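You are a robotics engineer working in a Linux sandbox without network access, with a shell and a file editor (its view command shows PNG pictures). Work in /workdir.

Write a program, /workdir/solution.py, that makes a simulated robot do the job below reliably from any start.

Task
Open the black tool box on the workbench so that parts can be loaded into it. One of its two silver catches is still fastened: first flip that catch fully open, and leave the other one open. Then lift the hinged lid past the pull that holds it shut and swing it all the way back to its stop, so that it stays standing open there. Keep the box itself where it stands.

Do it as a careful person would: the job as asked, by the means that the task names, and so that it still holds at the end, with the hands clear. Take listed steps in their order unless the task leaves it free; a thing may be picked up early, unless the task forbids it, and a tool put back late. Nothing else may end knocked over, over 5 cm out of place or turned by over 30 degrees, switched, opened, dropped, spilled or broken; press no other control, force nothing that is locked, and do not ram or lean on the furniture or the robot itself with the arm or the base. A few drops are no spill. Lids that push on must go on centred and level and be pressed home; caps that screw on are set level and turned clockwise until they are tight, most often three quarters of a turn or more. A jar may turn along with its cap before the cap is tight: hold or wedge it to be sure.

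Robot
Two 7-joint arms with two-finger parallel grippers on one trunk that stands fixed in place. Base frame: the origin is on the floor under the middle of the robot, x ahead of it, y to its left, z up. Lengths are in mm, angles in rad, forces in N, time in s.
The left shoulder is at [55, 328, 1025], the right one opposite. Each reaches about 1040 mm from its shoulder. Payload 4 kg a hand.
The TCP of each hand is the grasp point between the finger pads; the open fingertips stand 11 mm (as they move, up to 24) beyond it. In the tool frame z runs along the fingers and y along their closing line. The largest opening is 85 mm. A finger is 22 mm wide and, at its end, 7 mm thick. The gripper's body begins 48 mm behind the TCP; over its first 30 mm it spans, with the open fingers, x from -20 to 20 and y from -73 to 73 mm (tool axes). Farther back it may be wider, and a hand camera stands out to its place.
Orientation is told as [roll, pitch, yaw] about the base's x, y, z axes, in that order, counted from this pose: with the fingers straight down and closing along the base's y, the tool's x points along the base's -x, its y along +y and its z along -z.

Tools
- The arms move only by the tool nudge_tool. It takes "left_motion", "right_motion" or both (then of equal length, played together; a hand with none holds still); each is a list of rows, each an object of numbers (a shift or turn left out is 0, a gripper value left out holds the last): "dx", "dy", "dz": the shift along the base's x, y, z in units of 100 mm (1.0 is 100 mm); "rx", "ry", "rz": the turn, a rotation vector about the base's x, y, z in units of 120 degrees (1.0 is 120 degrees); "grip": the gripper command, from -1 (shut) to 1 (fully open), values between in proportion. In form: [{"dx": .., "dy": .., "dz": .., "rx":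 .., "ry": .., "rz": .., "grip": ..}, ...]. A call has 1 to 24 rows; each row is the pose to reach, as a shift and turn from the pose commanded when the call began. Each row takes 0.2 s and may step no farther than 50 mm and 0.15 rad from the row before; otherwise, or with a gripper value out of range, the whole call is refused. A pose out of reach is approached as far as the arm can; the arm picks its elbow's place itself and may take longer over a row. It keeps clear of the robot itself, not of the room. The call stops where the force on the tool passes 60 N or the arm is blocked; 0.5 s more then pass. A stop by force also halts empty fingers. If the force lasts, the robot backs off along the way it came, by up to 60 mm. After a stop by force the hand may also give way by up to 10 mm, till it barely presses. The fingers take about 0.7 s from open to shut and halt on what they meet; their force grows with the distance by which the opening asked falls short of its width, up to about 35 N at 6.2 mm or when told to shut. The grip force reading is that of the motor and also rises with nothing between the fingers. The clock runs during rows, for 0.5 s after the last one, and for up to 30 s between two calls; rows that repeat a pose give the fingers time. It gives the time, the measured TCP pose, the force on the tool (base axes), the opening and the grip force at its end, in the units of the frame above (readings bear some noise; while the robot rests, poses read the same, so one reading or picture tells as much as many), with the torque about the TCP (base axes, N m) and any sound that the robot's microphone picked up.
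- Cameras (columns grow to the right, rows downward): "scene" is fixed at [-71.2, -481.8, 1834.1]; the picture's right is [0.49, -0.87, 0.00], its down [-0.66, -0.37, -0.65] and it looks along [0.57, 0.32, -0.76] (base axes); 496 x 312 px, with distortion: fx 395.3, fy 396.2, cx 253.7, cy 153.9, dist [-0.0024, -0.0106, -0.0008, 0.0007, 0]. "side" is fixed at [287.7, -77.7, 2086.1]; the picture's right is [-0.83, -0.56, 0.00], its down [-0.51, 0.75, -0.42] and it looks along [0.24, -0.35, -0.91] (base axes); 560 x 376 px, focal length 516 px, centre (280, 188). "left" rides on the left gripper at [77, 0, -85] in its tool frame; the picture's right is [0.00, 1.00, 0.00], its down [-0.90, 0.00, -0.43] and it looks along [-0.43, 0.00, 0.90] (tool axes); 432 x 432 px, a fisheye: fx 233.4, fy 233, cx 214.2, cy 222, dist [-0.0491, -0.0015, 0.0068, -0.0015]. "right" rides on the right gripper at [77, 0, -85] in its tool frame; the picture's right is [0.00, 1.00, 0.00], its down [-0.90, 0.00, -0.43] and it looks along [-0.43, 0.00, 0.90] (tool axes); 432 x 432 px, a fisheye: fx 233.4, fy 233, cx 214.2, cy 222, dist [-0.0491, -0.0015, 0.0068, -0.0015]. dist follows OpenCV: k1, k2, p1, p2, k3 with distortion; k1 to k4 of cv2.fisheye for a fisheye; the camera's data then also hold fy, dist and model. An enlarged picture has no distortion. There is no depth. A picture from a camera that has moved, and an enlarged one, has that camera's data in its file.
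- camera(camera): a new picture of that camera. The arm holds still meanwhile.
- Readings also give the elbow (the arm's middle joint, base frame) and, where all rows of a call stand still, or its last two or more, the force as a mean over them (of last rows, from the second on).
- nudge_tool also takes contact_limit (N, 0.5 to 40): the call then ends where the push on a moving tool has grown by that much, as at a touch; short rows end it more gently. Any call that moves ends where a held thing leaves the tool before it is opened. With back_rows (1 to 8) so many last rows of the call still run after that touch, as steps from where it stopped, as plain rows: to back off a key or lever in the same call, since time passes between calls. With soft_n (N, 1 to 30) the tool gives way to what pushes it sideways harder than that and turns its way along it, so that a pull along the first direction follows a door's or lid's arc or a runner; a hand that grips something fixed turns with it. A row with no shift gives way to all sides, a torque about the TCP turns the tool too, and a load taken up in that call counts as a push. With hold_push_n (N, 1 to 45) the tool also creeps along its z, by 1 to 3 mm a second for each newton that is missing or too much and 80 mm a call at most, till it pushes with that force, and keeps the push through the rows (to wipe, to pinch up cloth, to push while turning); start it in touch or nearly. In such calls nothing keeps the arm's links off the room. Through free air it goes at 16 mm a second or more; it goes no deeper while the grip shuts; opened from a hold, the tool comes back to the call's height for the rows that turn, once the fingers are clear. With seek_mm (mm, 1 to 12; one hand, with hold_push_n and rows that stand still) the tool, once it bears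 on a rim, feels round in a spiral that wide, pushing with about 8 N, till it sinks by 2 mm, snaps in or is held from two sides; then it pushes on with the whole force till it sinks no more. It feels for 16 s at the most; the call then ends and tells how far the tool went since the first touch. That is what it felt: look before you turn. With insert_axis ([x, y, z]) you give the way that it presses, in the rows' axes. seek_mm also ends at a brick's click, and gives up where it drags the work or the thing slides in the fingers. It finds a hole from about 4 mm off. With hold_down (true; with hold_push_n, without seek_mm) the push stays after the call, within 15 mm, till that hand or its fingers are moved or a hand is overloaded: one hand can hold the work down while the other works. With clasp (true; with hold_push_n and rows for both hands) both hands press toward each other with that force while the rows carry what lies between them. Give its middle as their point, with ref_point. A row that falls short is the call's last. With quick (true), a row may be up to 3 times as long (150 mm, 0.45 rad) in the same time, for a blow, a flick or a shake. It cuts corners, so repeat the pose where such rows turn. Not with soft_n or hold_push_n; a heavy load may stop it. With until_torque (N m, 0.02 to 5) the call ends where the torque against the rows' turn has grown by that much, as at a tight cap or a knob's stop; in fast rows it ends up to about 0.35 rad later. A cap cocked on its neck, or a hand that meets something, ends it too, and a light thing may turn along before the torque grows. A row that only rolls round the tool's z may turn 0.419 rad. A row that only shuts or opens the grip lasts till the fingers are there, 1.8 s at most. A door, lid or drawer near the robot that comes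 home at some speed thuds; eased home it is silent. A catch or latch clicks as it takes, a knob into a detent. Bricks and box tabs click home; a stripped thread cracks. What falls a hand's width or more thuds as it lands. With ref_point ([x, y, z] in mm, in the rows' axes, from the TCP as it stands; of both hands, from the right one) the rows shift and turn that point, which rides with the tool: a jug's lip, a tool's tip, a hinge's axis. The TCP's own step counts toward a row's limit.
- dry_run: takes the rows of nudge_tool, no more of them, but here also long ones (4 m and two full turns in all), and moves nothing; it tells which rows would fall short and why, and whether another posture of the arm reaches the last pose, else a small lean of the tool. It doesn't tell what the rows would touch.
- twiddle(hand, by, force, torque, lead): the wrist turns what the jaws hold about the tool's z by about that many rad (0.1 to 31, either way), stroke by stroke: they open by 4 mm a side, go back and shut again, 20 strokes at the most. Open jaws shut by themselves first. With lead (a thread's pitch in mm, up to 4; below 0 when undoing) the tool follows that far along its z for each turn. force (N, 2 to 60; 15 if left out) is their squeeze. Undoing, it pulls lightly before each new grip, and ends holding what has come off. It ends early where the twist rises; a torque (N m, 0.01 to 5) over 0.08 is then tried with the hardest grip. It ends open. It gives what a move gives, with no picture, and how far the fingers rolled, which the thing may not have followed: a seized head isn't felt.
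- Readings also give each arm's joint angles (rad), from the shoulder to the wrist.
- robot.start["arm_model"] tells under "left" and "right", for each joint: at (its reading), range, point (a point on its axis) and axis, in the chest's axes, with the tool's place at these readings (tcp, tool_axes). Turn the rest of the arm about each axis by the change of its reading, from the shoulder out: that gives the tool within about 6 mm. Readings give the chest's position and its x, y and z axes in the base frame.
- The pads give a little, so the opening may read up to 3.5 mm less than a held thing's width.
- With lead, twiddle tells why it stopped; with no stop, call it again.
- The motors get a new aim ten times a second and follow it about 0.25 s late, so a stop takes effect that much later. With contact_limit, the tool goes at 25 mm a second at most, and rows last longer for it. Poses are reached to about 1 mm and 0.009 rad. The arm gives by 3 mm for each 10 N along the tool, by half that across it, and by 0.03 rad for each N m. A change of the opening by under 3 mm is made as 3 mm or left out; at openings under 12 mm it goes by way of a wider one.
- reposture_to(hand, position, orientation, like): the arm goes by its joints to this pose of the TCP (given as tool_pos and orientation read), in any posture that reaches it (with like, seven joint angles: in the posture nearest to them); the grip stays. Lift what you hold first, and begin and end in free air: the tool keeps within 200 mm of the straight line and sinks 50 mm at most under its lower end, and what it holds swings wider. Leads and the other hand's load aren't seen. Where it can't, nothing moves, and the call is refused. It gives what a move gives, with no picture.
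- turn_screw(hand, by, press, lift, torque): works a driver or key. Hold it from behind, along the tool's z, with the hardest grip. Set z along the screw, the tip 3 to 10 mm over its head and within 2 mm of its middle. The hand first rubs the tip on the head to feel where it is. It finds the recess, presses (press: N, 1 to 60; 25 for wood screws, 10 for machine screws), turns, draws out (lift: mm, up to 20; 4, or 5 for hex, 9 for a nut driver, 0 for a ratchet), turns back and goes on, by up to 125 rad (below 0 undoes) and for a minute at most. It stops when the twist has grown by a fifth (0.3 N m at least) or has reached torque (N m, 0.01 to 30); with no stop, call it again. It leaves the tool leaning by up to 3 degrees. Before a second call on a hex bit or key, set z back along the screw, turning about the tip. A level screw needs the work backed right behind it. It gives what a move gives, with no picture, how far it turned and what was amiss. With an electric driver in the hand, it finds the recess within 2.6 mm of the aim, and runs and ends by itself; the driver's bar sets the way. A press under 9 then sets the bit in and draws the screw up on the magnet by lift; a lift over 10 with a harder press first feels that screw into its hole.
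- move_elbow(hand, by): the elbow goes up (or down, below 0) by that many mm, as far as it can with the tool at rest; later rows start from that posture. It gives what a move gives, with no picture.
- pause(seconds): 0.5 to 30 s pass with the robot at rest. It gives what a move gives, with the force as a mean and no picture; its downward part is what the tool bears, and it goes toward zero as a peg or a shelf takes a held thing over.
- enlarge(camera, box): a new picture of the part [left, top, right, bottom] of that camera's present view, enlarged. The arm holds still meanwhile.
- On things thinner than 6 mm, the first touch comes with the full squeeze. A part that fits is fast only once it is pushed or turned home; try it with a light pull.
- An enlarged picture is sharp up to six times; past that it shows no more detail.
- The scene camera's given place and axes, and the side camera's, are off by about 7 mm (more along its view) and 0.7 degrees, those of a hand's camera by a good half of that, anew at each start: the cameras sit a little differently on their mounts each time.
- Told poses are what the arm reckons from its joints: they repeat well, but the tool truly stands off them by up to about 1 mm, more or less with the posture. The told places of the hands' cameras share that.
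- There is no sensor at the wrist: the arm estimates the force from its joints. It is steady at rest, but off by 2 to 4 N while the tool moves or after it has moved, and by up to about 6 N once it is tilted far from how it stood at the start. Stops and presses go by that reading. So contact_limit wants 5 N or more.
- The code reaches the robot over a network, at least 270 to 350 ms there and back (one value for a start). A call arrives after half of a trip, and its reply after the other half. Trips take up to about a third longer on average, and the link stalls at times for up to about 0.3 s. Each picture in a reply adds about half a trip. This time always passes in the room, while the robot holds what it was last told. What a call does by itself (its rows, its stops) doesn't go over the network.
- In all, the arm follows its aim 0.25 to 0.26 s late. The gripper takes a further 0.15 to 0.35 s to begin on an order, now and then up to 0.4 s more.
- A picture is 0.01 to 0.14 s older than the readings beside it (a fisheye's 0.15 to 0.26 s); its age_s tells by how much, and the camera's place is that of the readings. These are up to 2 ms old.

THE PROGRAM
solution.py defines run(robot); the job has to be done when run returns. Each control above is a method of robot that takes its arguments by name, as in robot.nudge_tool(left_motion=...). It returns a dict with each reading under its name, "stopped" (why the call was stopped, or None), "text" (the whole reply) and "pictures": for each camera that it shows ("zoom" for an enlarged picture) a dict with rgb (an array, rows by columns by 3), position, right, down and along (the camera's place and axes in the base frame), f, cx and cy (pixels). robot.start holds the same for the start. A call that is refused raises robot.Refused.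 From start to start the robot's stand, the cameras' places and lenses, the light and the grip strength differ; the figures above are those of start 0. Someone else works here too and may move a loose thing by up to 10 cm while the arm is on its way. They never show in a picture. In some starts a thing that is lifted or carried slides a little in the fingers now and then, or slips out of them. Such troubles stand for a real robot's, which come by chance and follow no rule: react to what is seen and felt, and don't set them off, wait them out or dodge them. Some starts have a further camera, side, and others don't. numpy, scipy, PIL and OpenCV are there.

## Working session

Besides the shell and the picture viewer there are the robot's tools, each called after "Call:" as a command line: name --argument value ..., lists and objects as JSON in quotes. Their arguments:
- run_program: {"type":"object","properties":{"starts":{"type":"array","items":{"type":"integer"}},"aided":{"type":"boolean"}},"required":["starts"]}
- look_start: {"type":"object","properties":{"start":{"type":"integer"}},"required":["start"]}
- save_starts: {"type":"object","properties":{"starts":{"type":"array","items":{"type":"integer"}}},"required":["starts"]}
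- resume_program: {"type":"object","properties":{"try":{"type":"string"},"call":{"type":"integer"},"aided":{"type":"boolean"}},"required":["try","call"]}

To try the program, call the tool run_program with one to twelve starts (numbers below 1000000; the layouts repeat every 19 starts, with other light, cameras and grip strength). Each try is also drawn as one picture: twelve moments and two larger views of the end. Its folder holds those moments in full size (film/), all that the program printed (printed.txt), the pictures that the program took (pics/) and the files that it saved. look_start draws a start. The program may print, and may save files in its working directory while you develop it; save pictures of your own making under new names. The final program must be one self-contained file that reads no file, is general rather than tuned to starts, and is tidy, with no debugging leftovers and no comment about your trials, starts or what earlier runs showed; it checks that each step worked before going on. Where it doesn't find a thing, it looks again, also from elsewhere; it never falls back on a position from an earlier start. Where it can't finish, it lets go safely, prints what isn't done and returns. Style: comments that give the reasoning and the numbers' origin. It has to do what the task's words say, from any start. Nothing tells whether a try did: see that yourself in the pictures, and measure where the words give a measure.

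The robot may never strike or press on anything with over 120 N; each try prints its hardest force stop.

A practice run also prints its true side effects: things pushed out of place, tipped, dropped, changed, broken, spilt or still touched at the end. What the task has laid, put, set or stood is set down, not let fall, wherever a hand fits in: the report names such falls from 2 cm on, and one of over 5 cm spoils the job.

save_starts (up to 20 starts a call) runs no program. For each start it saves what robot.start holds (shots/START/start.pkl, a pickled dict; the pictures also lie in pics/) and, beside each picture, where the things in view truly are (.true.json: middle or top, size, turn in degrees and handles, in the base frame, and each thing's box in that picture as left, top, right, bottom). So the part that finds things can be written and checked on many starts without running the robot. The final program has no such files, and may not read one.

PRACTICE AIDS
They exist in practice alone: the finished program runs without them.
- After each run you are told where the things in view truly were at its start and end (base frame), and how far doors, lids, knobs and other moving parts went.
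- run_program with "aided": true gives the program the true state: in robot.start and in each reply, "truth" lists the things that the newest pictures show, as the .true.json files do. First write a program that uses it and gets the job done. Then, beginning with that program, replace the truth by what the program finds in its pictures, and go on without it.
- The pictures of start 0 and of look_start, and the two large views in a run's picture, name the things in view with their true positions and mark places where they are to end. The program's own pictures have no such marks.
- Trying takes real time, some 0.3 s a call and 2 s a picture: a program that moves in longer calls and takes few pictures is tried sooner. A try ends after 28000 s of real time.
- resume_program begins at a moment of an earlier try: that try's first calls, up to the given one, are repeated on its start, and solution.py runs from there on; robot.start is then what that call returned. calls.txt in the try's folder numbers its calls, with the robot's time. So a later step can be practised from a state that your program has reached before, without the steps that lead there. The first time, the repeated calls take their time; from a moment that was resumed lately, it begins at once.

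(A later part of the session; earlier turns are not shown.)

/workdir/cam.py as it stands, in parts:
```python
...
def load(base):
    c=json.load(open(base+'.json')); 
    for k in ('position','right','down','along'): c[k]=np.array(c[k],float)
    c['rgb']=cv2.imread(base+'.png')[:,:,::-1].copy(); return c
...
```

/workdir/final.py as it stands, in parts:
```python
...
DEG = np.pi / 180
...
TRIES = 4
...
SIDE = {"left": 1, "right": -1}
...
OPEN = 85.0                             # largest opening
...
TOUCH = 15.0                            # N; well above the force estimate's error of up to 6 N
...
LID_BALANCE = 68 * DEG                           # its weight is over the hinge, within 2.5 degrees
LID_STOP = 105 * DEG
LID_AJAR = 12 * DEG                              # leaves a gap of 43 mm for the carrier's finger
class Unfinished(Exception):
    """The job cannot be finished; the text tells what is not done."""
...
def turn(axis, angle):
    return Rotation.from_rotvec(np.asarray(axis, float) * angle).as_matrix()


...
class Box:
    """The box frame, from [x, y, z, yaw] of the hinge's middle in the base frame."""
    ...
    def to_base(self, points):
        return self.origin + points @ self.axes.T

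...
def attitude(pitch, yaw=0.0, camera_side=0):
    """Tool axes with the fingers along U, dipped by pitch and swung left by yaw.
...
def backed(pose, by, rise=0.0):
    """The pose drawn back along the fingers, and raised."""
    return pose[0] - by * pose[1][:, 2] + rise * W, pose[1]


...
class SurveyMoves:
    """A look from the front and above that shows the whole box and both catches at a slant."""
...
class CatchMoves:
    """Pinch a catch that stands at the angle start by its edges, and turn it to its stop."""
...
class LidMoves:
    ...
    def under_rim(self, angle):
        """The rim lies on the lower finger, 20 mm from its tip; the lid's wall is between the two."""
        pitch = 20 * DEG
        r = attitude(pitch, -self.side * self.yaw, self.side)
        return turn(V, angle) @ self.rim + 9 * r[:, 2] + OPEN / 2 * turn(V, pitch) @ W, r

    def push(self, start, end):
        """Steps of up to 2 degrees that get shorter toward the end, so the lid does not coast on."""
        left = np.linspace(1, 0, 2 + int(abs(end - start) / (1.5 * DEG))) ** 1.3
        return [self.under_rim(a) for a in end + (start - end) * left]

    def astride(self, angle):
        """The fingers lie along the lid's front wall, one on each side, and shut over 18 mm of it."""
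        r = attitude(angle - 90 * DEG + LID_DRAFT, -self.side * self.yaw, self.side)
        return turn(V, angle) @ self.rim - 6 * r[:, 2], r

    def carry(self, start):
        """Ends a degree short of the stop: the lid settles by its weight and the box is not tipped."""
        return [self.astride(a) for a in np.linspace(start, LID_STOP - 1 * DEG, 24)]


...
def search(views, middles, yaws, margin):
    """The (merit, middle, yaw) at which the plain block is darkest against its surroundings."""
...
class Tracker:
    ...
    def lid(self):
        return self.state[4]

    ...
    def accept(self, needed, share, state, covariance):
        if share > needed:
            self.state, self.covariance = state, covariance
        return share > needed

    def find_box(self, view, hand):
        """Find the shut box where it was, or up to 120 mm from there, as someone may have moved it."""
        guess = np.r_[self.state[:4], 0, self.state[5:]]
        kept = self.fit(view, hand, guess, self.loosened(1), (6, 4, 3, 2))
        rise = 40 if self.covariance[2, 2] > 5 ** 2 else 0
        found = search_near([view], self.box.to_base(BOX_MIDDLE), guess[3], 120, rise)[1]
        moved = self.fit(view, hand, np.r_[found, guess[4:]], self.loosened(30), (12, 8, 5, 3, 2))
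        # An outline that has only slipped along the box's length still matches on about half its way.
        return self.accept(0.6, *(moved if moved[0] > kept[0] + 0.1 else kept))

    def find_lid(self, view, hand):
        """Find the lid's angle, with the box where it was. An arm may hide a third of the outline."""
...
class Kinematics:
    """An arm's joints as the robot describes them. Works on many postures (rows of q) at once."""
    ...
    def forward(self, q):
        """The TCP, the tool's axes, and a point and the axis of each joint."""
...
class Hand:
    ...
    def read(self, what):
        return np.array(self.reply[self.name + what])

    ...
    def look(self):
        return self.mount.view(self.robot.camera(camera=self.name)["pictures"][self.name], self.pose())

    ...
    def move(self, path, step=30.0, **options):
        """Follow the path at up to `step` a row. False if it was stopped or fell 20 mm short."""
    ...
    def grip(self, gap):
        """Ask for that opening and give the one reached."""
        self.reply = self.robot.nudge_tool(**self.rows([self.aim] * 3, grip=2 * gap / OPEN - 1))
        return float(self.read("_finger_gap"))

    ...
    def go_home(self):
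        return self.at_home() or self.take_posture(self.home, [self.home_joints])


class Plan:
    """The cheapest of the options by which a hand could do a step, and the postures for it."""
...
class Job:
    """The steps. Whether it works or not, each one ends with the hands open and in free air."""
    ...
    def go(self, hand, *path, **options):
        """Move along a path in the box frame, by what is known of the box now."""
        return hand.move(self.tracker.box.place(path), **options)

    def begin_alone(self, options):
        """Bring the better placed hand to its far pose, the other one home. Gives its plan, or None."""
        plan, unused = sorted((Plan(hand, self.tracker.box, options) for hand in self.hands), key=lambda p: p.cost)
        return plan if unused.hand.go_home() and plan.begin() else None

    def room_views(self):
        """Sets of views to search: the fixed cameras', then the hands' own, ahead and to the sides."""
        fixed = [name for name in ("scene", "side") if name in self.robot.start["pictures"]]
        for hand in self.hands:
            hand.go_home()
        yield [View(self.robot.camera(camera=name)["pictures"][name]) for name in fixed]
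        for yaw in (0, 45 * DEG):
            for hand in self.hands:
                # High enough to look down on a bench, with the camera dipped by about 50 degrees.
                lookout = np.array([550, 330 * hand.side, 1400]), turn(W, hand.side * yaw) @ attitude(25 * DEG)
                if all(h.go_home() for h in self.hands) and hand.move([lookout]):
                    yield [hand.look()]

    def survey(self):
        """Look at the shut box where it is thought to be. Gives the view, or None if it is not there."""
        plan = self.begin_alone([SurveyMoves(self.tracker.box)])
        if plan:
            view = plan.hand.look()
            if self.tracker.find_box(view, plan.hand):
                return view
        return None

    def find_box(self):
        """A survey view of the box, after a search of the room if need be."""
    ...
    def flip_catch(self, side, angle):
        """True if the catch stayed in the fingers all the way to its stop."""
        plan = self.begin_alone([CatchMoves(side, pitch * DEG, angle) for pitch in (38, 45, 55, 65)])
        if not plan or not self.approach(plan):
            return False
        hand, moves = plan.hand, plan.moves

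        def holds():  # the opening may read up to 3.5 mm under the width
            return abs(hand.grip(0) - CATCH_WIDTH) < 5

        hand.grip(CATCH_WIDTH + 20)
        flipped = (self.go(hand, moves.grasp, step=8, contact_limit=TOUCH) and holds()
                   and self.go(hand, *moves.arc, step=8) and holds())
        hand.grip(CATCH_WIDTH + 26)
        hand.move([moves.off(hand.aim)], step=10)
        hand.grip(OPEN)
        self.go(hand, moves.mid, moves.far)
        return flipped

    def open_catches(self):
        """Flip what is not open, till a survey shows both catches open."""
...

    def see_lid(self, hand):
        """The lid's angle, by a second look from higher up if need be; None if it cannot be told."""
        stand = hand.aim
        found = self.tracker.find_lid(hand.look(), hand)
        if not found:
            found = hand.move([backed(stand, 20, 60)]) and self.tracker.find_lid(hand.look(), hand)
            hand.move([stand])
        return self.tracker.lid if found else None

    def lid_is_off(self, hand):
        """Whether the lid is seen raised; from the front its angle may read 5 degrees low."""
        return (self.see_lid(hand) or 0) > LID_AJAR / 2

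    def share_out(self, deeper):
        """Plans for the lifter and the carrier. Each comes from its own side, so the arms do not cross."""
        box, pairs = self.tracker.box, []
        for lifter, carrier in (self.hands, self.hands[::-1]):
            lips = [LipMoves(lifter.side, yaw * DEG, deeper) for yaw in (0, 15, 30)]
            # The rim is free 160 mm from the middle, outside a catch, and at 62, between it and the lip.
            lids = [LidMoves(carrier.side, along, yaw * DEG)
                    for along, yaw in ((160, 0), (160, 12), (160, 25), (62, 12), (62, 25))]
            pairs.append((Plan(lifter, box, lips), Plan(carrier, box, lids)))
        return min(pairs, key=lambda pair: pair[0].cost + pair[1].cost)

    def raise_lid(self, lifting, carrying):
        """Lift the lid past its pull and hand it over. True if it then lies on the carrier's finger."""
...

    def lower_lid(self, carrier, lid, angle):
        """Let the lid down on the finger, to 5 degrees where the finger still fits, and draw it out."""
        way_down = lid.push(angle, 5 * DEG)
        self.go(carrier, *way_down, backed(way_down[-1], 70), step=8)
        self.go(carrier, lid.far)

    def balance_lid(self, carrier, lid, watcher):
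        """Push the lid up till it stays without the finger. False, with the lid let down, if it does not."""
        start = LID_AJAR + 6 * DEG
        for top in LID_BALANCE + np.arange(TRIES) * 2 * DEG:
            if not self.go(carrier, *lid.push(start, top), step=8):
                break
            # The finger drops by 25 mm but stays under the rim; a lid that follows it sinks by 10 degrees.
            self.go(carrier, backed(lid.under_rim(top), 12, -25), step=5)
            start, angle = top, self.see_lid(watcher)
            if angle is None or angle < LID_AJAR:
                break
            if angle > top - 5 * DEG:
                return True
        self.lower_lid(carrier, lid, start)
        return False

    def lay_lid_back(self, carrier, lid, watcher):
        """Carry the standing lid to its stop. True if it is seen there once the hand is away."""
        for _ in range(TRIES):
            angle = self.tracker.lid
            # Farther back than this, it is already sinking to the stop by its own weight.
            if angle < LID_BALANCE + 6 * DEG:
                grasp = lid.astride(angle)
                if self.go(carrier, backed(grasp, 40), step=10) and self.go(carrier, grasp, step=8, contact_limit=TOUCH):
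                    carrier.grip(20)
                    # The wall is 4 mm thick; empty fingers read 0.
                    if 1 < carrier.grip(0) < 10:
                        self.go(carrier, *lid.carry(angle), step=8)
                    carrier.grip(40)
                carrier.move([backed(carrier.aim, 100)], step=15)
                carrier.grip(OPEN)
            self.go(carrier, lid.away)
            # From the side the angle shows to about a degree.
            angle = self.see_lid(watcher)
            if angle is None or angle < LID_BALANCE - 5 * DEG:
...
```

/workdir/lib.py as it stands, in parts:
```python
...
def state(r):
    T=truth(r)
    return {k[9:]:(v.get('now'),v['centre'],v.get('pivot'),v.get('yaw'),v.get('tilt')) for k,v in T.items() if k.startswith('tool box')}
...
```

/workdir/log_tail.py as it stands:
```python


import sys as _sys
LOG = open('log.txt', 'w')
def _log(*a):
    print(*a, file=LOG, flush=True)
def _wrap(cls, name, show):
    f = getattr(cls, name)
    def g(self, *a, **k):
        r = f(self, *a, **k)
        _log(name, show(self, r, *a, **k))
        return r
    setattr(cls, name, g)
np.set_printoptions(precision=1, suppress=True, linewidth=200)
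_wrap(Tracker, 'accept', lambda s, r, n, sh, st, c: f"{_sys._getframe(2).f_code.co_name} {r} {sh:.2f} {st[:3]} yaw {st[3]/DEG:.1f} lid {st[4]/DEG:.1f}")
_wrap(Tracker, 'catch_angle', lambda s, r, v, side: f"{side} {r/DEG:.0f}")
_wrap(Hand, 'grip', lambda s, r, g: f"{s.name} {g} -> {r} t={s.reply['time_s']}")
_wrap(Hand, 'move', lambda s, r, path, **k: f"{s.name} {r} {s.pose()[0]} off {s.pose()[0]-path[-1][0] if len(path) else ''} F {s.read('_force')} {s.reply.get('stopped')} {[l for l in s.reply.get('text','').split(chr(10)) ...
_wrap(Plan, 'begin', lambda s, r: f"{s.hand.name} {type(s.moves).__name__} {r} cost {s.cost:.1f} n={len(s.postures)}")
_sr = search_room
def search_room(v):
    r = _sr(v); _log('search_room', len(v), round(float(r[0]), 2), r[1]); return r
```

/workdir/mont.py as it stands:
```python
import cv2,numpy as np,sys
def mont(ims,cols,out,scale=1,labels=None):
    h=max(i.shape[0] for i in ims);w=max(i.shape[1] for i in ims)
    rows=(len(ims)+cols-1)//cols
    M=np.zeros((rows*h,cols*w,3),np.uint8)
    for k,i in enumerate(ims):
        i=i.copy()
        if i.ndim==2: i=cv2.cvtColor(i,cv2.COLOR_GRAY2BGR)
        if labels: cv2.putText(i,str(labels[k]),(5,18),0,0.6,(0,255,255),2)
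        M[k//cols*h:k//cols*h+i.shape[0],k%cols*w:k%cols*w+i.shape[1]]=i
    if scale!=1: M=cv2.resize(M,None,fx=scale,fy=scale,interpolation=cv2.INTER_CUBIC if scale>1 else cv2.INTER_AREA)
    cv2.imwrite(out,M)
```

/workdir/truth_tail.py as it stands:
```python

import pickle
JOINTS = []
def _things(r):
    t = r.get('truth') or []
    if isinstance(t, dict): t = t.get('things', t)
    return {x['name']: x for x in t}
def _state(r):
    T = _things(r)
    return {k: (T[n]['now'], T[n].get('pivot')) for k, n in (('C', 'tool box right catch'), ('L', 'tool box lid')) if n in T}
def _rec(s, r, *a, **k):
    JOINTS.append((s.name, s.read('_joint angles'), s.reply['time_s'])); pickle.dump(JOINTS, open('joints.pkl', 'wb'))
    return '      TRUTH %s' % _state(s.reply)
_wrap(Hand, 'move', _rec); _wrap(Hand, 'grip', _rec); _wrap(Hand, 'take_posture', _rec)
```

View /workdir/v/a.png

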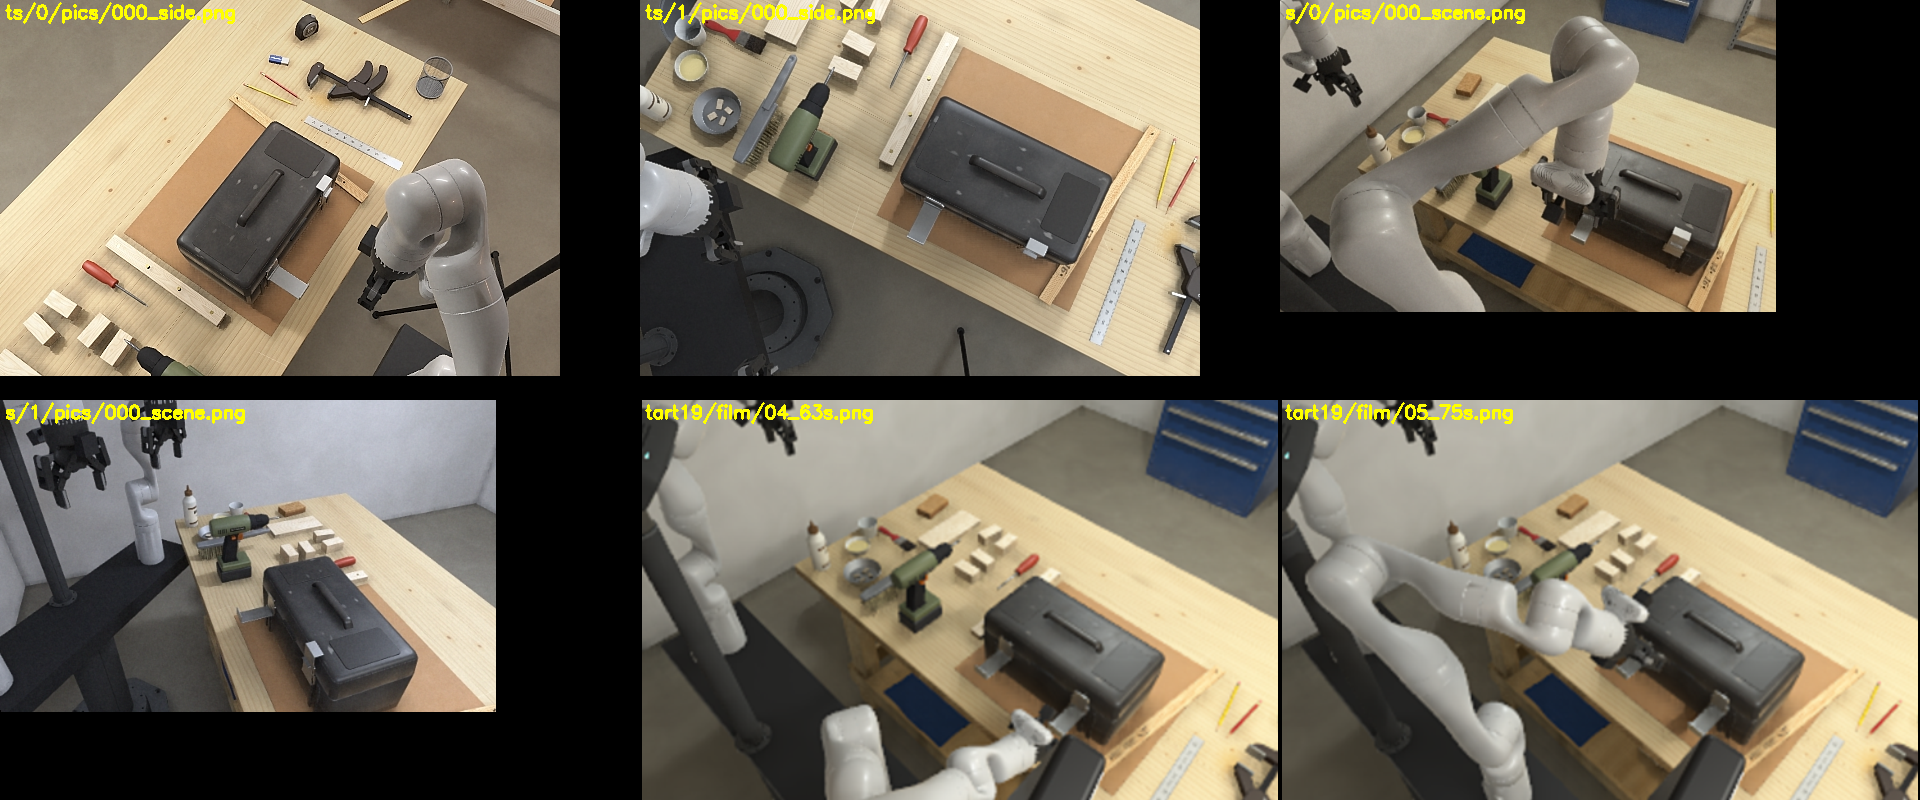

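```bash
cd /workdir && cat > clr.py <<'EOF'
import pickle,sys
exec(open('final.py').read())
np.set_printoptions(precision=0,suppress=True,linewidth=200)
for path in sys.argv[1:]:
    s=int(path.split('start')[-1])%19
    st=pickle.load(open(f'shots/{s}/start.pkl','rb'))
    box=Box([706,-460,928,0] if s in(0,3,6) else [895,174,928,45*DEG] if s in (1,4,7,9,11,13,15,17) else [931,209,928,45*DEG])
    lamp=box.to_base(np.array([-786,-422,0.])); drill=box.to_base(np.array([[-225,420,-128],[-225,420,100],[-110,420,70.],[-290,420,70]]))
    J=pickle.load(open(path+'/joints.pkl','rb')); print(path,'lamp',lamp[:2])
    for name in SIDE:
        k=Kinematics(st,name); q=[(j,t) for n,j,t in J if n==name]
        for (a,t0),(b,t1) in zip(q,q[1:]):
            tcp,r,pts,ax=k.forward(np.linspace(a,b,20))
            chain=np.concatenate([np.linspace(pts[:,1],pts[:,3],8),np.linspace(pts[:,3],pts[:,5],8),np.linspace(pts[:,5],tcp,8)]).reshape(-1,3)
            d=np.linalg.norm(chain[:,:2]-lamp[:2],axis=1); i=d.argmin()
            dd=np.linalg.norm(chain[:,None]-np.vstack([np.linspace(drill[0],drill[1],6),np.linspace(drill[2],drill[3],6)]),axis=2).min()
            if d[i]<400 or dd<170: print(name,t0,t1,'lamp axis',round(d[i]),'at',chain[i],'drill',round(dd))
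EOF
python clr.py runs/011_start0 runs/011_start1 runs/011_start2
```

```text
runs/011_start0 lamp [ -80. -882.]
right 37.7 42.7 lamp axis 393 at [  41. -508. 1406.] drill 463
right 42.7 45.2 lamp axis 392 at [  41. -509. 1405.] drill 464
right 45.2 47.0 lamp axis 392 at [  41. -509. 1405.] drill 464
right 47.0 49.6 lamp axis 380 at [  64. -530. 1395.] drill 464
right 49.6 51.6 lamp axis 380 at [  64. -530. 1395.] drill 464
right 51.6 57.1 lamp axis 290 at [ -80. -592. 1324.] drill 462
right 57.1 58.6 lamp axis 290 at [ -89. -592. 1319.] drill 462
right 58.6 60.9 lamp axis 292 at [ -89. -590. 1321.] drill 462
right 60.9 63.2 lamp axis 292 at [ -88. -590. 1321.] drill 461
right 63.2 65.1 lamp axis 325 at [ -61. -558. 1284.] drill 461
right 65.1 67.7 lamp axis 325 at [ -61. -558. 1284.] drill 461
right 86.5 93.2 lamp axis 315 at [ -55. -568. 1275.] drill 461
right 93.2 95.8 lamp axis 315 at [ -65. -567. 1267.] drill 461
right 95.8 97.7 lamp axis 314 at [ -67. -569. 1264.] drill 461
right 97.7 100.2 lamp axis 289 at [ -92. -593. 1316.] drill 461
right 100.2 102.7 lamp axis 289 at [ -92. -593. 1316.] drill 462
right 102.7 111.9 lamp axis 257 at [ -98. -626. 1280.] drill 462
right 111.9 113.4 lamp axis 257 at [ -98. -626. 1280.] drill 462
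right 113.4 115.8 lamp axis 257 at [ -98. -626. 1280.] drill 462
right 115.8 118.1 lamp axis 257 at [ -98. -626. 1280.] drill 461
right 118.1 120.2 lamp axis 309 at [ -79. -573. 1247.] drill 461
right 120.2 122.8 lamp axis 309 at [ -79. -573. 1247.] drill 461
runs/011_start1 lamp [ 638. -680.]
right 41.8 47.2 lamp axis 367 at [ 572. -319. 1060.] drill 512
right 47.2 48.7 lamp axis 368 at [ 560. -321. 1053.] drill 535
right 48.7 50.7 lamp axis 366 at [ 561. -322. 1057.] drill 535
right 50.7 52.8 lamp axis 354 at [ 545. -339. 1111.] drill 535
right 52.8 54.6 lamp axis 354 at [ 545. -339. 1111.] drill 534
right 54.6 57.7 lamp axis 348 at [ 580. -337. 1159.] drill 519
right 70.8 78.5 lamp axis 346 at [ 545. -346. 1078.] drill 502
right 78.5 80.7 lamp axis 345 at [ 534. -351. 1067.] drill 538
right 80.7 82.6 lamp axis 345 at [ 533. -352. 1067.] drill 540
right 82.6 85.9 lamp axis 345 at [ 533. -352. 1067.] drill 538
right 85.9 87.7 lamp axis 363 at [ 559. -326. 1051.] drill 538
right 87.7 96.9 lamp axis 361 at [ 555. -329. 1021.] drill 539
right 96.9 98.3 lamp axis 361 at [ 554. -329. 1021.] drill 541
right 98.3 101.7 lamp axis 361 at [ 554. -329. 1021.] drill 540
right 101.7 103.8 lamp axis 350 at [ 538. -345. 1075.] drill 537
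right 103.8 105.7 lamp axis 349 at [ 538. -346. 1075.] drill 537
right 105.7 108.5 lamp axis 345 at [ 569. -342. 1117.] drill 510
runs/011_start2 lamp [ 674. -645.]
right 17.2 23.0 lamp axis 373 at [ 597. -280. 1339.] drill 463
right 23.0 24.1 lamp axis 373 at [ 597. -280. 1339.] drill 550
right 24.1 29.4 lamp axis 373 at [ 597. -280. 1339.] drill 538
right 43.7 49.2 lamp axis 397 at [ 631. -250. 1107.] drill 524
right 49.2 50.6 lamp axis 397 at [ 631. -250. 1107.] drill 532
right 50.6 52.5 lamp axis 398 at [ 630. -250. 1106.] drill 533
right 52.5 54.7 lamp axis 385 at [ 614. -265. 1160.] drill 532
right 54.7 56.6 lamp axis 385 at [ 614. -265. 1160.] drill 533
right 56.6 58.9 lamp axis 371 at [ 599. -282. 1338.] drill 524
right 58.9 60.9 lamp axis 371 at [ 599. -282. 1338.] drill 461
right 60.9 64.9 lamp axis 372 at [ 598. -281. 1338.] drill 461
right 64.9 65.9 lamp axis 372 at [ 598. -281. 1338.] drill 550
right 65.9 71.2 lamp axis 373 at [ 598. -280. 1339.] drill 538
right 71.2 76.1 lamp axis 380 at [ 611. -271. 1135.] drill 524
right 76.1 78.3 lamp axis 380 at [ 611. -271. 1135.] drill 533
right 78.3 80.3 lamp axis 380 at [ 611. -271. 1135.] drill 533
right 80.3 82.8 lamp axis 380 at [ 611. -271. 1135.] drill 533
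right 84.6 93.7 lamp axis 358 at [ 579. -300.  971.] drill 521
right 93.7 95.2 lamp axis 358 at [ 579. -300.  971.] drill 538
right 95.2 97.7 lamp axis 358 at [ 579. -300.  971.] drill 538
right 97.7 99.9 lamp axis 345 at [ 560. -319. 1016.] drill 537
right 99.9 101.7 lamp axis 345 at [ 560. -319. 1017.] drill 536
right 101.7 104.6 lamp axis 343 at [ 581. -315. 1060.] drill 487
right 104.6 106.7 lamp axis 371 at [ 599. -281. 1339.] drill 463
```

```bash
cd /workdir && cat > fault2.py <<'EOF'

F = set()
def once(k):
    if k in F:
        F.discard(k); _log('### FAULT', k); return True
    return False
_so = Job.share_out
Job.share_out = lambda self, d: _so(self, -18 if once('A') else d)
_bl = Job.balance_lid
def _b(self, *a):
    global LID_BALANCE
    keep = LID_BALANCE
    if once('B'): LID_BALANCE = 62 * DEG
    elif once('C'): LID_BALANCE = 74 * DEG
    if once('F'): self.see_lid = lambda h: None
    r = _bl(self, *a); LID_BALANCE = keep; self.__dict__.pop('see_lid', None); _log('balance', r)
    return r
Job.balance_lid = _b
_ll = Job.lay_lid_back
def _l(self, *a):
    if once('D'):
        g = a[0].grip
        def fake(gap):
            if gap == 0: del a[0].grip; return 0.0
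            return g(gap)
        a[0].grip = fake
    return _ll(self, *a)
Job.lay_lid_back = _l
_sr2 = search_room
def search_room(v):
    r = _sr2(v)
    return (0.0, None) if once('E') else r
_fc = Job.flip_catch
def _f(self, *a):
    if once('G'): self.tracker.state[:2] += (-30, 70)
    return _fc(self, *a)
Job.flip_catch = _f
_run = run
def run(robot):
    x = _things(robot.start)['tool box lid']['pivot'][0]
    F.update(PLAN[0 if x < 800 else 1 if x < 910 else 2])
    _run(robot)
EOF
cat > showlog.py <<'EOF'
import re,sys
for p in sys.argv[1:]:
    print('==',p); out=[]
    for l in open(p+'/log.txt').read().split('\n'):
        if 'TRUTH' in l:
            m=re.search(r"'L': \(([-\d.]+), (\[.*?\])",l)
            if out and m and not l.startswith('take'): out[-1]+=' L=%s %s'%m.groups()
        else: out.append(l[:200])
    last=None
    for o in out:
        if o.startswith(('move','grip')):
            k=re.search(r'L=(\S+)',o); k=round(float(k.group(1))) if k else last
            if k==last and 'False' not in o and o.count('[]')+o.startswith('grip'): continue
            last=k; o=re.sub(r'\[[^\]]*\] off \[[^\]]*\]','',o,1)
        if o.startswith('accept find_box True'): continue
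        print(o)
EOF
(cat final.py log_tail.py truth_tail.py fault2.py; echo "PLAN = ['ABGE', 'EFD', 'ECA']") > solution.py
```

```text
(no output)
```

Call:
run_program --starts '[3,4,5]' --aided true

```text
start 3: the program ran to its end; ended at 53 s after 15 calls; force stops 0; side effects: none; picture: runs/012_start3/film.png
truly, at the start (base frame, mm): tool box right catch middle [489.0, -572.0, 953.0], turned to -0.0 degrees (shut 0.0, open 90.0); tool box lid middle [599.0, -460.0, 970.0], turned to -0.0 degrees (shut 0.0, open 105.0); glue bottle cap middle [410.0, 350.0, 960.0], turned 90.0 degrees; wood glue bottle middle [410.0, 350.0, 875.0], turned 90.0 degrees; wood scrap middle [454.0, 228.0, 808.0], turned 150.0 degrees; steel parts dish middle [470.0, 215.0, 816.0], turned 180.0 degrees; wood scrap middle [488.0, 227.0, 808.0], turned -160.0 degrees; wood scrap middle [455.0, 200.0, 808.0], turned -175.0 degrees; glue dish middle [540.0, 330.0, 813.0], turned 180.0 degrees; wood scrap middle [484.0, 199.0, 809.0], turned -105.0 degrees; tool box left catch middle [436.0, -348.0, 901.0], turned to 90.0 degrees (shut 0.0, open 90.0); hand brush middle [525.0, 100.0, 839.0], turned 180.0 degrees; glue cup middle [615.0, 370.0, 825.0], turned 180.0 degrees; drill direction switch middle [474.0, -44.0, 964.0], slid to 4.0 (shut -4.0, open 4.0); cordless drill middle [481.0, -40.0, 936.0], turned 0.0 degrees; drill trigger middle [502.0, -40.0, 952.0], slid to -0.0 (shut 0.0, open 9.0)
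truly, at the end (base frame, mm): tool box right catch middle [489.0, -572.0, 953.0], turned to -0.0 degrees (shut 0.0, open 90.0); tool box lid middle [599.0, -460.0, 970.0], turned to -0.0 degrees (shut 0.0, open 105.0); glue bottle cap middle [410.0, 350.0, 960.0], turned 90.0 degrees; tool box left catch middle [436.0, -348.0, 901.0], turned to 90.0 degrees (shut 0.0, open 90.0); wood glue bottle middle [410.0, 350.0, 875.0], turned 90.0 degrees
truly, parts that move: tool box right catch turns from 0 (shut) to 90 (open) degrees: -0 at the start, -0 to -0 on the way, -0 at the end; tool box lid turns from 0 (shut) to 105 (open) degrees: -0 at the start, -0 to -0 on the way, -0 at the end; tool box left catch turns from 0 (shut) to 90 (open) degrees: 90 at the start, 90 to 90 on the way, 90 at the end; drill direction switch slides from -4 (shut) to 4 (open) mm: 4 at the start, 4 to 4 on the way, 4 at the end; drill trigger slides from 0 (shut) to 9 (open) mm: -0 at the start, -0 to -0 on the way, -0 at the end
Not done: I cannot find the tool box, or cannot get to it.

start 4: the program ran to its end; ended at 523 s after 165 calls; force stops 0; side effects: none; picture: runs/012_start4/film.png
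truly, at the start (base frame, mm): tool box right catch middle [821.0, -58.0, 953.0], turned to -0.0 degrees (shut 0.0, open 90.0); tool box lid middle [820.0, 98.0, 970.0], turned to -0.0 degrees (shut 0.0, open 105.0); drill direction switch middle [437.0, 304.0, 964.0], slid to 4.0 (shut -4.0, open 4.0); cordless drill middle [439.0, 312.0, 936.0], turned 45.0 degrees; drill chuck middle [507.0, 380.0, 996.0], turned to -0.0 degrees (shut 0.0, open 360.0)
truly, at the end (base frame, mm): tool box right catch middle [784.0, -97.0, 901.0], turned to 90.0 degrees (shut 0.0, open 90.0); tool box lid middle [895.0, 173.0, 1043.0], turned to 68.6 degrees (shut 0.0, open 105.0); tool box left catch middle [625.0, 61.0, 901.0], turned to 90.0 degrees (shut 0.0, open 90.0); tool box middle [820.0, 98.0, 865.0], turned -45.0 degrees; drill direction switch middle [437.0, 304.0, 964.0], slid to 4.0 (shut -4.0, open 4.0); cordless drill middle [439.0, 312.0, 936.0], turned 45.0 degrees; drill trigger middle [454.0, 327.0, 952.0], slid to -0.0 (shut 0.0, open 9.0); drill chuck middle [507.0, 380.0, 996.0], turned to -0.0 degrees (shut 0.0, open 360.0); hardboard blank middle [878.0, 119.0, 802.0], turned -135.0 degrees
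truly, parts that move: tool box right catch turns from 0 (shut) to 90 (open) degrees: -0 at the start, -0 to 90 on the way, 90 at the end; tool box lid turns from 0 (shut) to 105 (open) degrees: -0 at the start, -0 to 68.6 on the way, 68.6 at the end; drill direction switch slides from -4 (shut) to 4 (open) mm: 4 at the start, 4 to 4 on the way, 4 at the end; drill chuck turns from 0 (shut) to 360 (open) degrees: -0 at the start, -0 to -0 on the way, -0 at the end; drill trigger slides from 0 (shut) to 9 (open) mm: -0 at the start, -0 to -0 on the way, -0 at the end; tool box left catch turns from 0 (shut) to 90 (open) degrees: 90 at the start, 90 to 90 on the way, 90 at the end; spare bar clamp release tab turns from 0 (shut) to 18 (open) degrees: -0 at the start, -0 to -0 on the way, -0 at the end; release button of the battery from the drill turns from 0 (shut) to 12 (open) degrees: -0 at the start, -0 to -0 on the way, -0 at the end
Not done: a catch is not fully open, so I left the lid shut.

start 5: the program ran to its end; ended at 244 s after 78 calls; force stops 0; side effects: none; picture: runs/012_start5/film.png
truly, at the start (base frame, mm): tool box right catch middle [857.0, -23.0, 953.0], turned to -0.0 degrees (shut 0.0, open 90.0); tool box lid middle [855.0, 134.0, 970.0], turned to -0.0 degrees (shut 0.0, open 105.0); drill direction switch middle [473.0, 340.0, 964.0], slid to 4.0 (shut -4.0, open 4.0); cordless drill middle [474.0, 347.0, 936.0], turned 45.0 degrees; drill chuck middle [542.0, 415.0, 996.0], turned to -0.0 degrees (shut 0.0, open 360.0)
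truly, at the end (base frame, mm): tool box right catch middle [817.0, -63.0, 901.0], turned to 90.0 degrees (shut 0.0, open 90.0); tool box lid middle [979.0, 255.0, 1020.0], turned to 105.0 degrees (shut 0.0, open 105.0); tool box left catch middle [659.0, 97.0, 901.0], turned to 90.0 degrees (shut 0.0, open 90.0); drill direction switch middle [473.0, 340.0, 964.0], slid to 4.0 (shut -4.0, open 4.0); drill chuck middle [542.0, 415.0, 996.0], turned to -0.0 degrees (shut 0.0, open 360.0); drill trigger middle [490.0, 362.0, 952.0], slid to -0.0 (shut 0.0, open 9.0); cordless drill middle [474.0, 347.0, 936.0], turned 45.0 degrees; aluminium ruler middle [1057.0, -159.0, 801.0], turned -132.0 degrees; short video lamp middle [673.0, -645.0, 793.0], turned -135.0 degrees; tool box middle [854.0, 132.0, 865.0], turned -45.0 degrees
truly, parts that move: tool box right catch turns from 0 (shut) to 90 (open) degrees: -0 at the start, -0 to 90 on the way, 90 at the end; tool box lid turns from 0 (shut) to 105 (open) degrees: -0 at the start, -0 to 105 on the way, 105 at the end; drill direction switch slides from -4 (shut) to 4 (open) mm: 4 at the start, 4 to 4 on the way, 4 at the end; drill chuck turns from 0 (shut) to 360 (open) degrees: -0 at the start, -0 to -0 on the way, -0 at the end; tool box left catch turns from 0 (shut) to 90 (open) degrees: 90 at the start, 90 to 90 on the way, 90 at the end; drill trigger slides from 0 (shut) to 9 (open) mm: -0 at the start, -0 to -0 on the way, -0 at the end; spare bar clamp release tab turns from 0 (shut) to 18 (open) degrees: -0 at the start, -0 to -0 on the way, -0 at the end
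Done: both catches are open and the lid stands at 105 degrees.
```

```bash
cd /workdir && python showlog.py runs/012_start{3,4,5} | cut -c1-170 | head -190; python - <<'EOF'
import cv2,glob
from mont import mont
fs=sorted(glob.glob('runs/012_start3/pics/*.png')); fs=[f for f in fs if '000_' not in f and 'scene' not in f and 'side' not in f]
fs2=sorted(glob.glob('runs/012_start4/pics/*.png')); fs2=[f for f in fs2 if '000_' not in f and 'scene' not in f and 'side' not in f][:4]
mont([cv2.imread(f) for f in fs+fs2],4,'v/a.png',labels=[f[9:] for f in fs+fs2])
EOF
```

```text
== runs/012_start3
move left True  F [ 0.3  0.  -1.3] None [] L=-0.0 [706.0, -460.0, 928.0]
search_room 2 0.29 [ 699.  -461.1  915.     0. ]
### FAULT E
search_room 1 0.08 [1280. -577. 1050.   -0.]
search_room 1 0.1 [1260. -125. 1075.   -0.]
move left False  F [ 1.  -0.5  0. ] None [] L=-0.0 [706.0, -460.0, 928.0]
move right False  F [-0.1  2.6 -1.6] None [] L=-0.0 [706.0, -460.0, 928.0]

== runs/012_start4
move left True  F [-0.2  0.2  0.2] None [] L=-0.0 [895.0, 174.0, 928.0]
search_room 2 0.35 [903.8 172.5 925.    0.8]
### FAULT E
move left False  F [ 1.5  0.8 -0.3] None [] L=-0.0 [895.0, 174.0, 928.0]
search_room 1 0.25 [906.1 184.2 920.    0.8]
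begin right SurveyMoves True cost 0.3 n=57
catch_angle 1 87
catch_angle -1 0
begin right CatchMoves True cost 2.7 n=46
begin right SurveyMoves True cost 0.2 n=58
catch_angle 1 90
catch_angle -1 90
begin right LipMoves True cost 1.4 n=55
begin left LidMoves True cost 3.8 n=48
move right True  F [ 0.3 -1.2 -4.1] None [] L=12.6 [895.0, 173.0, 928.0]
accept find_lid True 0.81 [894.9 173.1 929.2] yaw 45.1 lid 10.0
move left True  F [-1.3  1.  -0.8] None [] L=12.5 [895.0, 173.0, 928.0]
move left True  F [-0.1  0.  -1.9] None [] L=18.3 [895.0, 173.0, 928.0]
accept find_lid True 0.71 [895.1 171.9 928.8] yaw 45.1 lid 18.1
### FAULT F
move left True  F [ 0.2  0.8 -0.3] None [] L=68.6 [895.0, 173.0, 928.0]
balance False
begin right SurveyMoves True cost 0.4 n=57
accept find_box False 0.29 [895.4 172.7 928.7] yaw 45.2 lid 0.0
search_room 2 0.35 [905.1 167.2 870.    0.8]
begin right SurveyMoves True cost 0.4 n=58
accept find_box False 0.49 [911.  175.4 867.9] yaw 44.7 lid 0.0
move left False  F [-0.3  2.   0.9] None [] L=68.6 [895.0, 173.0, 928.0]
search_room 1 0.21 [1017.7  260.4  915.     0.7]
begin right SurveyMoves True cost 0.7 n=50
catch_angle 1 0
catch_angle -1 0
begin right CatchMoves True cost 1.8 n=39
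begin right SurveyMoves True cost 0.3 n=57
accept find_box False 0.53 [894.2 176.2 879.3] yaw 44.6 lid 0.0
search_room 2 0.35 [905.1 167.2 870.    0.8]
begin right SurveyMoves True cost 0.4 n=58
catch_angle 1 6
catch_angle -1 9
begin right CatchMoves True cost 2.0 n=38
accept find_box False 0.57 [892.1 170.7 879.7] yaw 44.3 lid 0.0
begin right SurveyMoves True cost 0.3 n=58
accept find_box False 0.57 [893.  171.8 880.5] yaw 44.4 lid -0.0
search_room 2 0.35 [905.1 167.2 870.    0.8]
begin right SurveyMoves True cost 0.4 n=58
catch_angle 1 9
catch_angle -1 9
begin right CatchMoves True cost 1.9 n=38
begin right SurveyMoves True cost 0.3 n=58
accept find_box False 0.53 [892.1 171.8 880.1] yaw 44.5 lid 0.0
search_room 2 0.35 [905.1 167.2 870.    0.8]
begin right SurveyMoves True cost 0.4 n=58
accept find_box False 0.59 [893.4 170.4 883.8] yaw 44.7 lid 0.0
move left False  F [0.6 0.7 0.1] None [] L=68.6 [895.0, 173.0, 928.0]
search_room 1 0.21 [1041.   269.6  910.     0.5]
begin right SurveyMoves True cost 0.9 n=53
catch_angle 1 3
catch_angle -1 15
begin right CatchMoves True cost 2.6 n=38
accept find_box False 0.36 [1075.5  265.3  926. ] yaw 44.9 lid 0.0
begin left SurveyMoves False cost inf n=0
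search_room 2 0.35 [905.1 167.2 870.    0.8]
begin right SurveyMoves True cost 0.4 n=58
accept find_box False 0.59 [894.4 169.6 885.1] yaw 44.6 lid 0.0
move left False  F [ 0.4  2.8 -2.8] None [] L=68.6 [895.0, 173.0, 928.0]
search_room 1 0.2 [1018.5  263.4  915.     0.6]
begin right SurveyMoves True cost 0.7 n=51
catch_angle 1 0
catch_angle -1 0

== runs/012_start5
move left True  F [ 0.  -0.2  0. ] None [] L=-0.0 [931.0, 209.0, 928.0]
search_room 2 0.26 [929.6 200.5 915.    0.8]
### FAULT E
search_room 1 0.23 [931.2 204.1 930.    0.8]
begin right SurveyMoves True cost 0.4 n=58
catch_angle 1 90
catch_angle -1 0
begin right CatchMoves True cost 2.9 n=44
begin right SurveyMoves True cost 0.2 n=58
catch_angle 1 87
catch_angle -1 90
### FAULT A
begin right LipMoves True cost 1.3 n=53
begin left LidMoves True cost 3.5 n=47
accept find_lid True 0.86 [928.4 209.4 927.7] yaw 45.2 lid 0.4
begin right SurveyMoves True cost 0.4 n=58
catch_angle 1 90
catch_angle -1 87
begin right LipMoves True cost 1.3 n=53
begin left LidMoves True cost 3.5 n=48
move right True  F [ 1.1 -2.  -0.6] None [] L=12.7 [930.0, 207.0, 928.0]
accept find_lid True 0.86 [928.6 209.2 928.2] yaw 45.1 lid 11.5
move left True  F [ 3.2 -0.5 -4.9] None [] L=17.9 [930.0, 207.0, 928.0]
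accept find_lid True 0.70 [929.5 208.5 928. ] yaw 45.1 lid 17.9
### FAULT C
move left True  F [ 3.  -1.4 -1.4] None [] L=105.0 [930.0, 206.0, 928.0]
accept find_lid True 0.85 [929.  208.5 927. ] yaw 45.1 lid 105.5
balance True
accept find_lid True 0.85 [929.1 208.7 926.7] yaw 45.0 lid 105.2
/workdir/showlog.py:14: DeprecationWarning: 'count' is passed as positional argument
  last=k; o=re.sub(r'\[[^\]]*\] off \[[^\]]*\]','',o,1)
```

View /workdir/v/a.png

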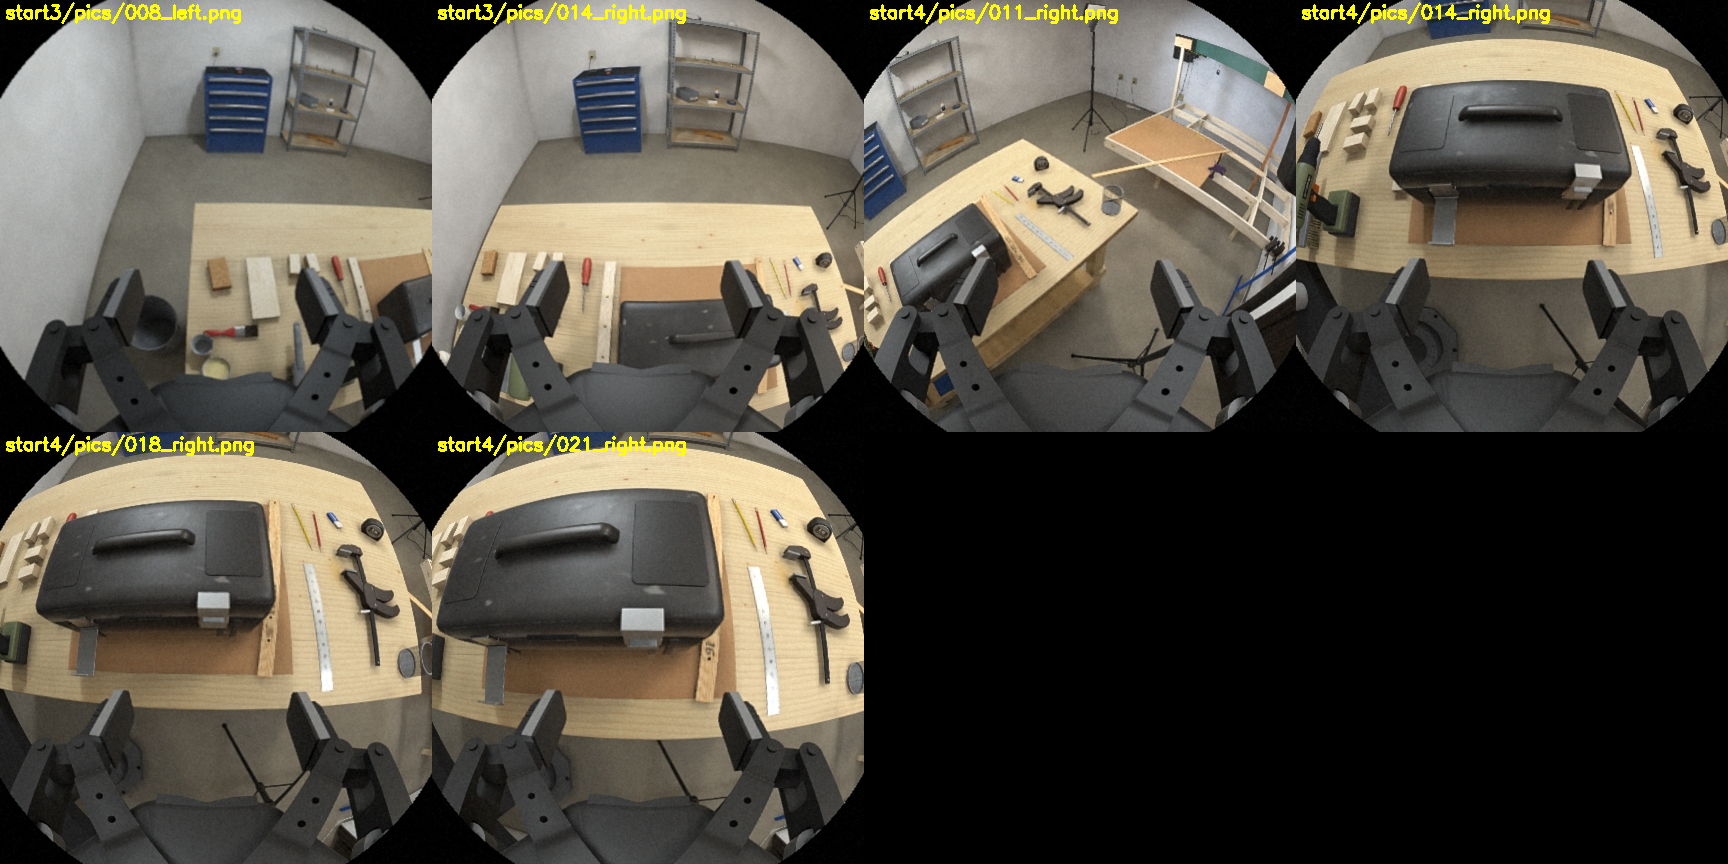

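```bash
cd /workdir && python - <<'EOF'
s=open('final.py').read()
def rep(a,b):
    global s
    assert s.count(a)==1,(s.count(a),a)
    s=s.replace(a,b)
rep('''    def begin_alone(self, options):
        """Bring the better placed hand to its far pose, the other one home. Gives its plan, or None."""
        plan, unused = sorted((Plan(hand, self.tracker.box, options) for hand in self.hands), key=lambda p: p.cost)
''','''    def begin_alone(self, box, options):
        """Bring the better placed hand to its far pose, the other one home. Gives its plan, or None."""
        plan, unused = sorted((Plan(hand, box, options) for hand in self.hands), key=lambda p: p.cost)
''')
rep('''        for yaw in (0, 45 * DEG):
            for hand in self.hands:
                # High enough to look down on a bench, with the camera dipped by about 50 degrees.
                lookout = np.array([550, 330 * hand.side, 1400]), turn(W, hand.side * yaw) @ attitude(25 * DEG)
                if all(h.go_home() for h in self.hands) and hand.move([lookout]):
                    yield [hand.look()]
''','''        for bearing in np.array([0, -45, 45]) * DEG:
            # A survey of a box imagined high over the bench shows the bench from 400 mm outward.
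            imagined = Box([800 * np.cos(bearing), 800 * np.sin(bearing), 1100, bearing])
            plan = self.begin_alone(imagined, [SurveyMoves(imagined)])
            if plan:
                yield [plan.hand.look()]
''')
rep('''        plan = self.begin_alone([SurveyMoves(self.tracker.box)])
        if plan:
            view = plan.hand.look()
            if self.tracker.find_box(view, plan.hand):
''','''        plan = self.begin_alone(self.tracker.box, [SurveyMoves(self.tracker.box)])
        if plan:
            view = plan.hand.look()
            # All of the outline is in view here, so more of it has to match.
            if self.tracker.find_box(view, plan.hand, needed=0.7):
''')
rep('''        plan = self.begin_alone([CatchMoves(side, pitch * DEG, angle) for pitch in (38, 45, 55, 65)])
''','''        plan = self.begin_alone(self.tracker.box, [CatchMoves(side, pitch * DEG, angle) for pitch in (38, 45, 55, 65)])
''')
rep('''    def find_box(self, view, hand):
        """Find the shut box where it was, or up to 120 mm from there, as someone may have moved it."""
''','''    def find_box(self, view, hand, needed=0.6):
        """Find the shut box where it was, or up to 120 mm from there, as someone may have moved it.

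        An outline that has only slipped along the box's length still matches on about half its way,
        so a larger share is needed.
        """
''')
rep('''        # An outline that has only slipped along the box's length still matches on about half its way.
        return self.accept(0.6, ''','''        return self.accept(needed, ''')
a=s.index('    def see_lid(self, hand):'); b=s.index('    def share_out(')
s=s[:a]+'''    def see_lid(self, hand):
        """Measure the lid's angle, by a second look from higher up if need be. False if it cannot be told."""
        stand = hand.aim
        found = self.tracker.find_lid(hand.look(), hand)
        if not found:
            found = hand.move([backed(stand, 20, 60)]) and self.tracker.find_lid(hand.look(), hand)
            hand.move([stand])
        return found

    def lid_is_raised(self, hand):
        """Half of the ajar angle counts: from the front, the lid's angle may read 5 degrees low."""
        return self.see_lid(hand) and self.tracker.lid > LID_AJAR / 2

    def check_lid(self, hand):
        """Measure the lid's angle while no hand is on it. Without that, nothing more can be done safely."""
        if not self.see_lid(hand):
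            raise Unfinished("the catches are open, but I cannot see how the lid stands")

'''+s[b:]
s=s.replace('lid_is_off','lid_is_raised')
a=s.index('    def lower_lid('); b=s.index('def run(robot)')
s=s[:a]+'''    def lower_lid(self, carrier, lid, angle):
        """Sink the finger to 5 degrees, where it still fits, and draw it out: a lid on it is let down."""
        way_down = lid.push(angle, 5 * DEG)
        self.go(carrier, *way_down, backed(way_down[-1], 70), step=8)
        self.go(carrier, lid.far)

    def balance_lid(self, carrier, lid, watcher):
        """Push the lid up till it stays without the finger, else let it down. Ends with its angle measured."""
        start = LID_AJAR + 6 * DEG
        for top in LID_BALANCE + np.arange(TRIES) * 2 * DEG:
            if not self.go(carrier, *lid.push(start, top), step=8):
                break
            start = top
            # The finger drops by 25 mm but stays under the rim; a lid that follows it sinks by 10 degrees.
            self.go(carrier, backed(lid.under_rim(top), 12, -25), step=5)
            if not self.lid_is_raised(watcher):
                break
            if self.tracker.lid > top - 5 * DEG:
                return
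        self.lower_lid(carrier, lid, start)
        self.check_lid(watcher)

    def lay_lid_back(self, carrier, lid, watcher):
        """Carry the standing lid to its stop and take the hand away. Ends with its angle measured."""
        angle = self.tracker.lid
        # Farther back than this, it is already sinking to the stop by its own weight.
        if angle < LID_BALANCE + 6 * DEG:
            grasp = lid.astride(angle)
            if self.go(carrier, backed(grasp, 40), step=10) and self.go(carrier, grasp, step=8, contact_limit=TOUCH):
                carrier.grip(20)
                # The wall is 4 mm thick; empty fingers read 0.
                if 1 < carrier.grip(0) < 10:
                    self.go(carrier, *lid.carry(angle), step=8)
                carrier.grip(40)
            carrier.move([backed(carrier.aim, 100)], step=15)
            carrier.grip(OPEN)
        self.go(carrier, lid.away)
        self.check_lid(watcher)

    def open_lid(self):
        """Open the shut lid; start over, from a new survey, where it stays shut or is let down again."""
        for attempt in range(TRIES):
            if attempt:
                self.open_catches()
            # If the tip slipped off the lip, it goes 2 mm deeper the next time.
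            lifting, carrying = self.share_out(2.0 * attempt)
            if not self.raise_lid(lifting, carrying):
                continue
            team = carrying.hand, carrying.moves, lifting.hand
            self.balance_lid(*team)
            for _ in range(TRIES):
                if self.tracker.lid > LID_AJAR:
                    self.lay_lid_back(*team)
                # From the side, the angle shows to about a degree.
                if self.tracker.lid > LID_STOP - 3 * DEG:
                    return
            if self.tracker.lid > LID_AJAR:
                raise Unfinished("the lid is up, but not at its stop")
        raise Unfinished("the catches are open, but the lid is still shut")


'''+s[b:]
open('final.py','w').write(s)
f=open('fault2.py').read()
f=f.replace("    if once('F'): self.see_lid = lambda h: None\n","""    if once('F'):
        def blind(h):
            del self.see_lid; return False
        self.see_lid = blind
""")
open('fault2.py','w').write(f)
t=open('showlog.py').read().replace("'',o,1)","'',o,count=1)"); open('showlog.py','w').write(t)
EOF
(cat final.py log_tail.py truth_tail.py fault2.py; echo "PLAN = ['ABGE', 'EFD', 'EFB']") > solution.py; python -m pyflakes final.py 2>&1 | head
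```

```text
python3.13: No module named pyflakes
```

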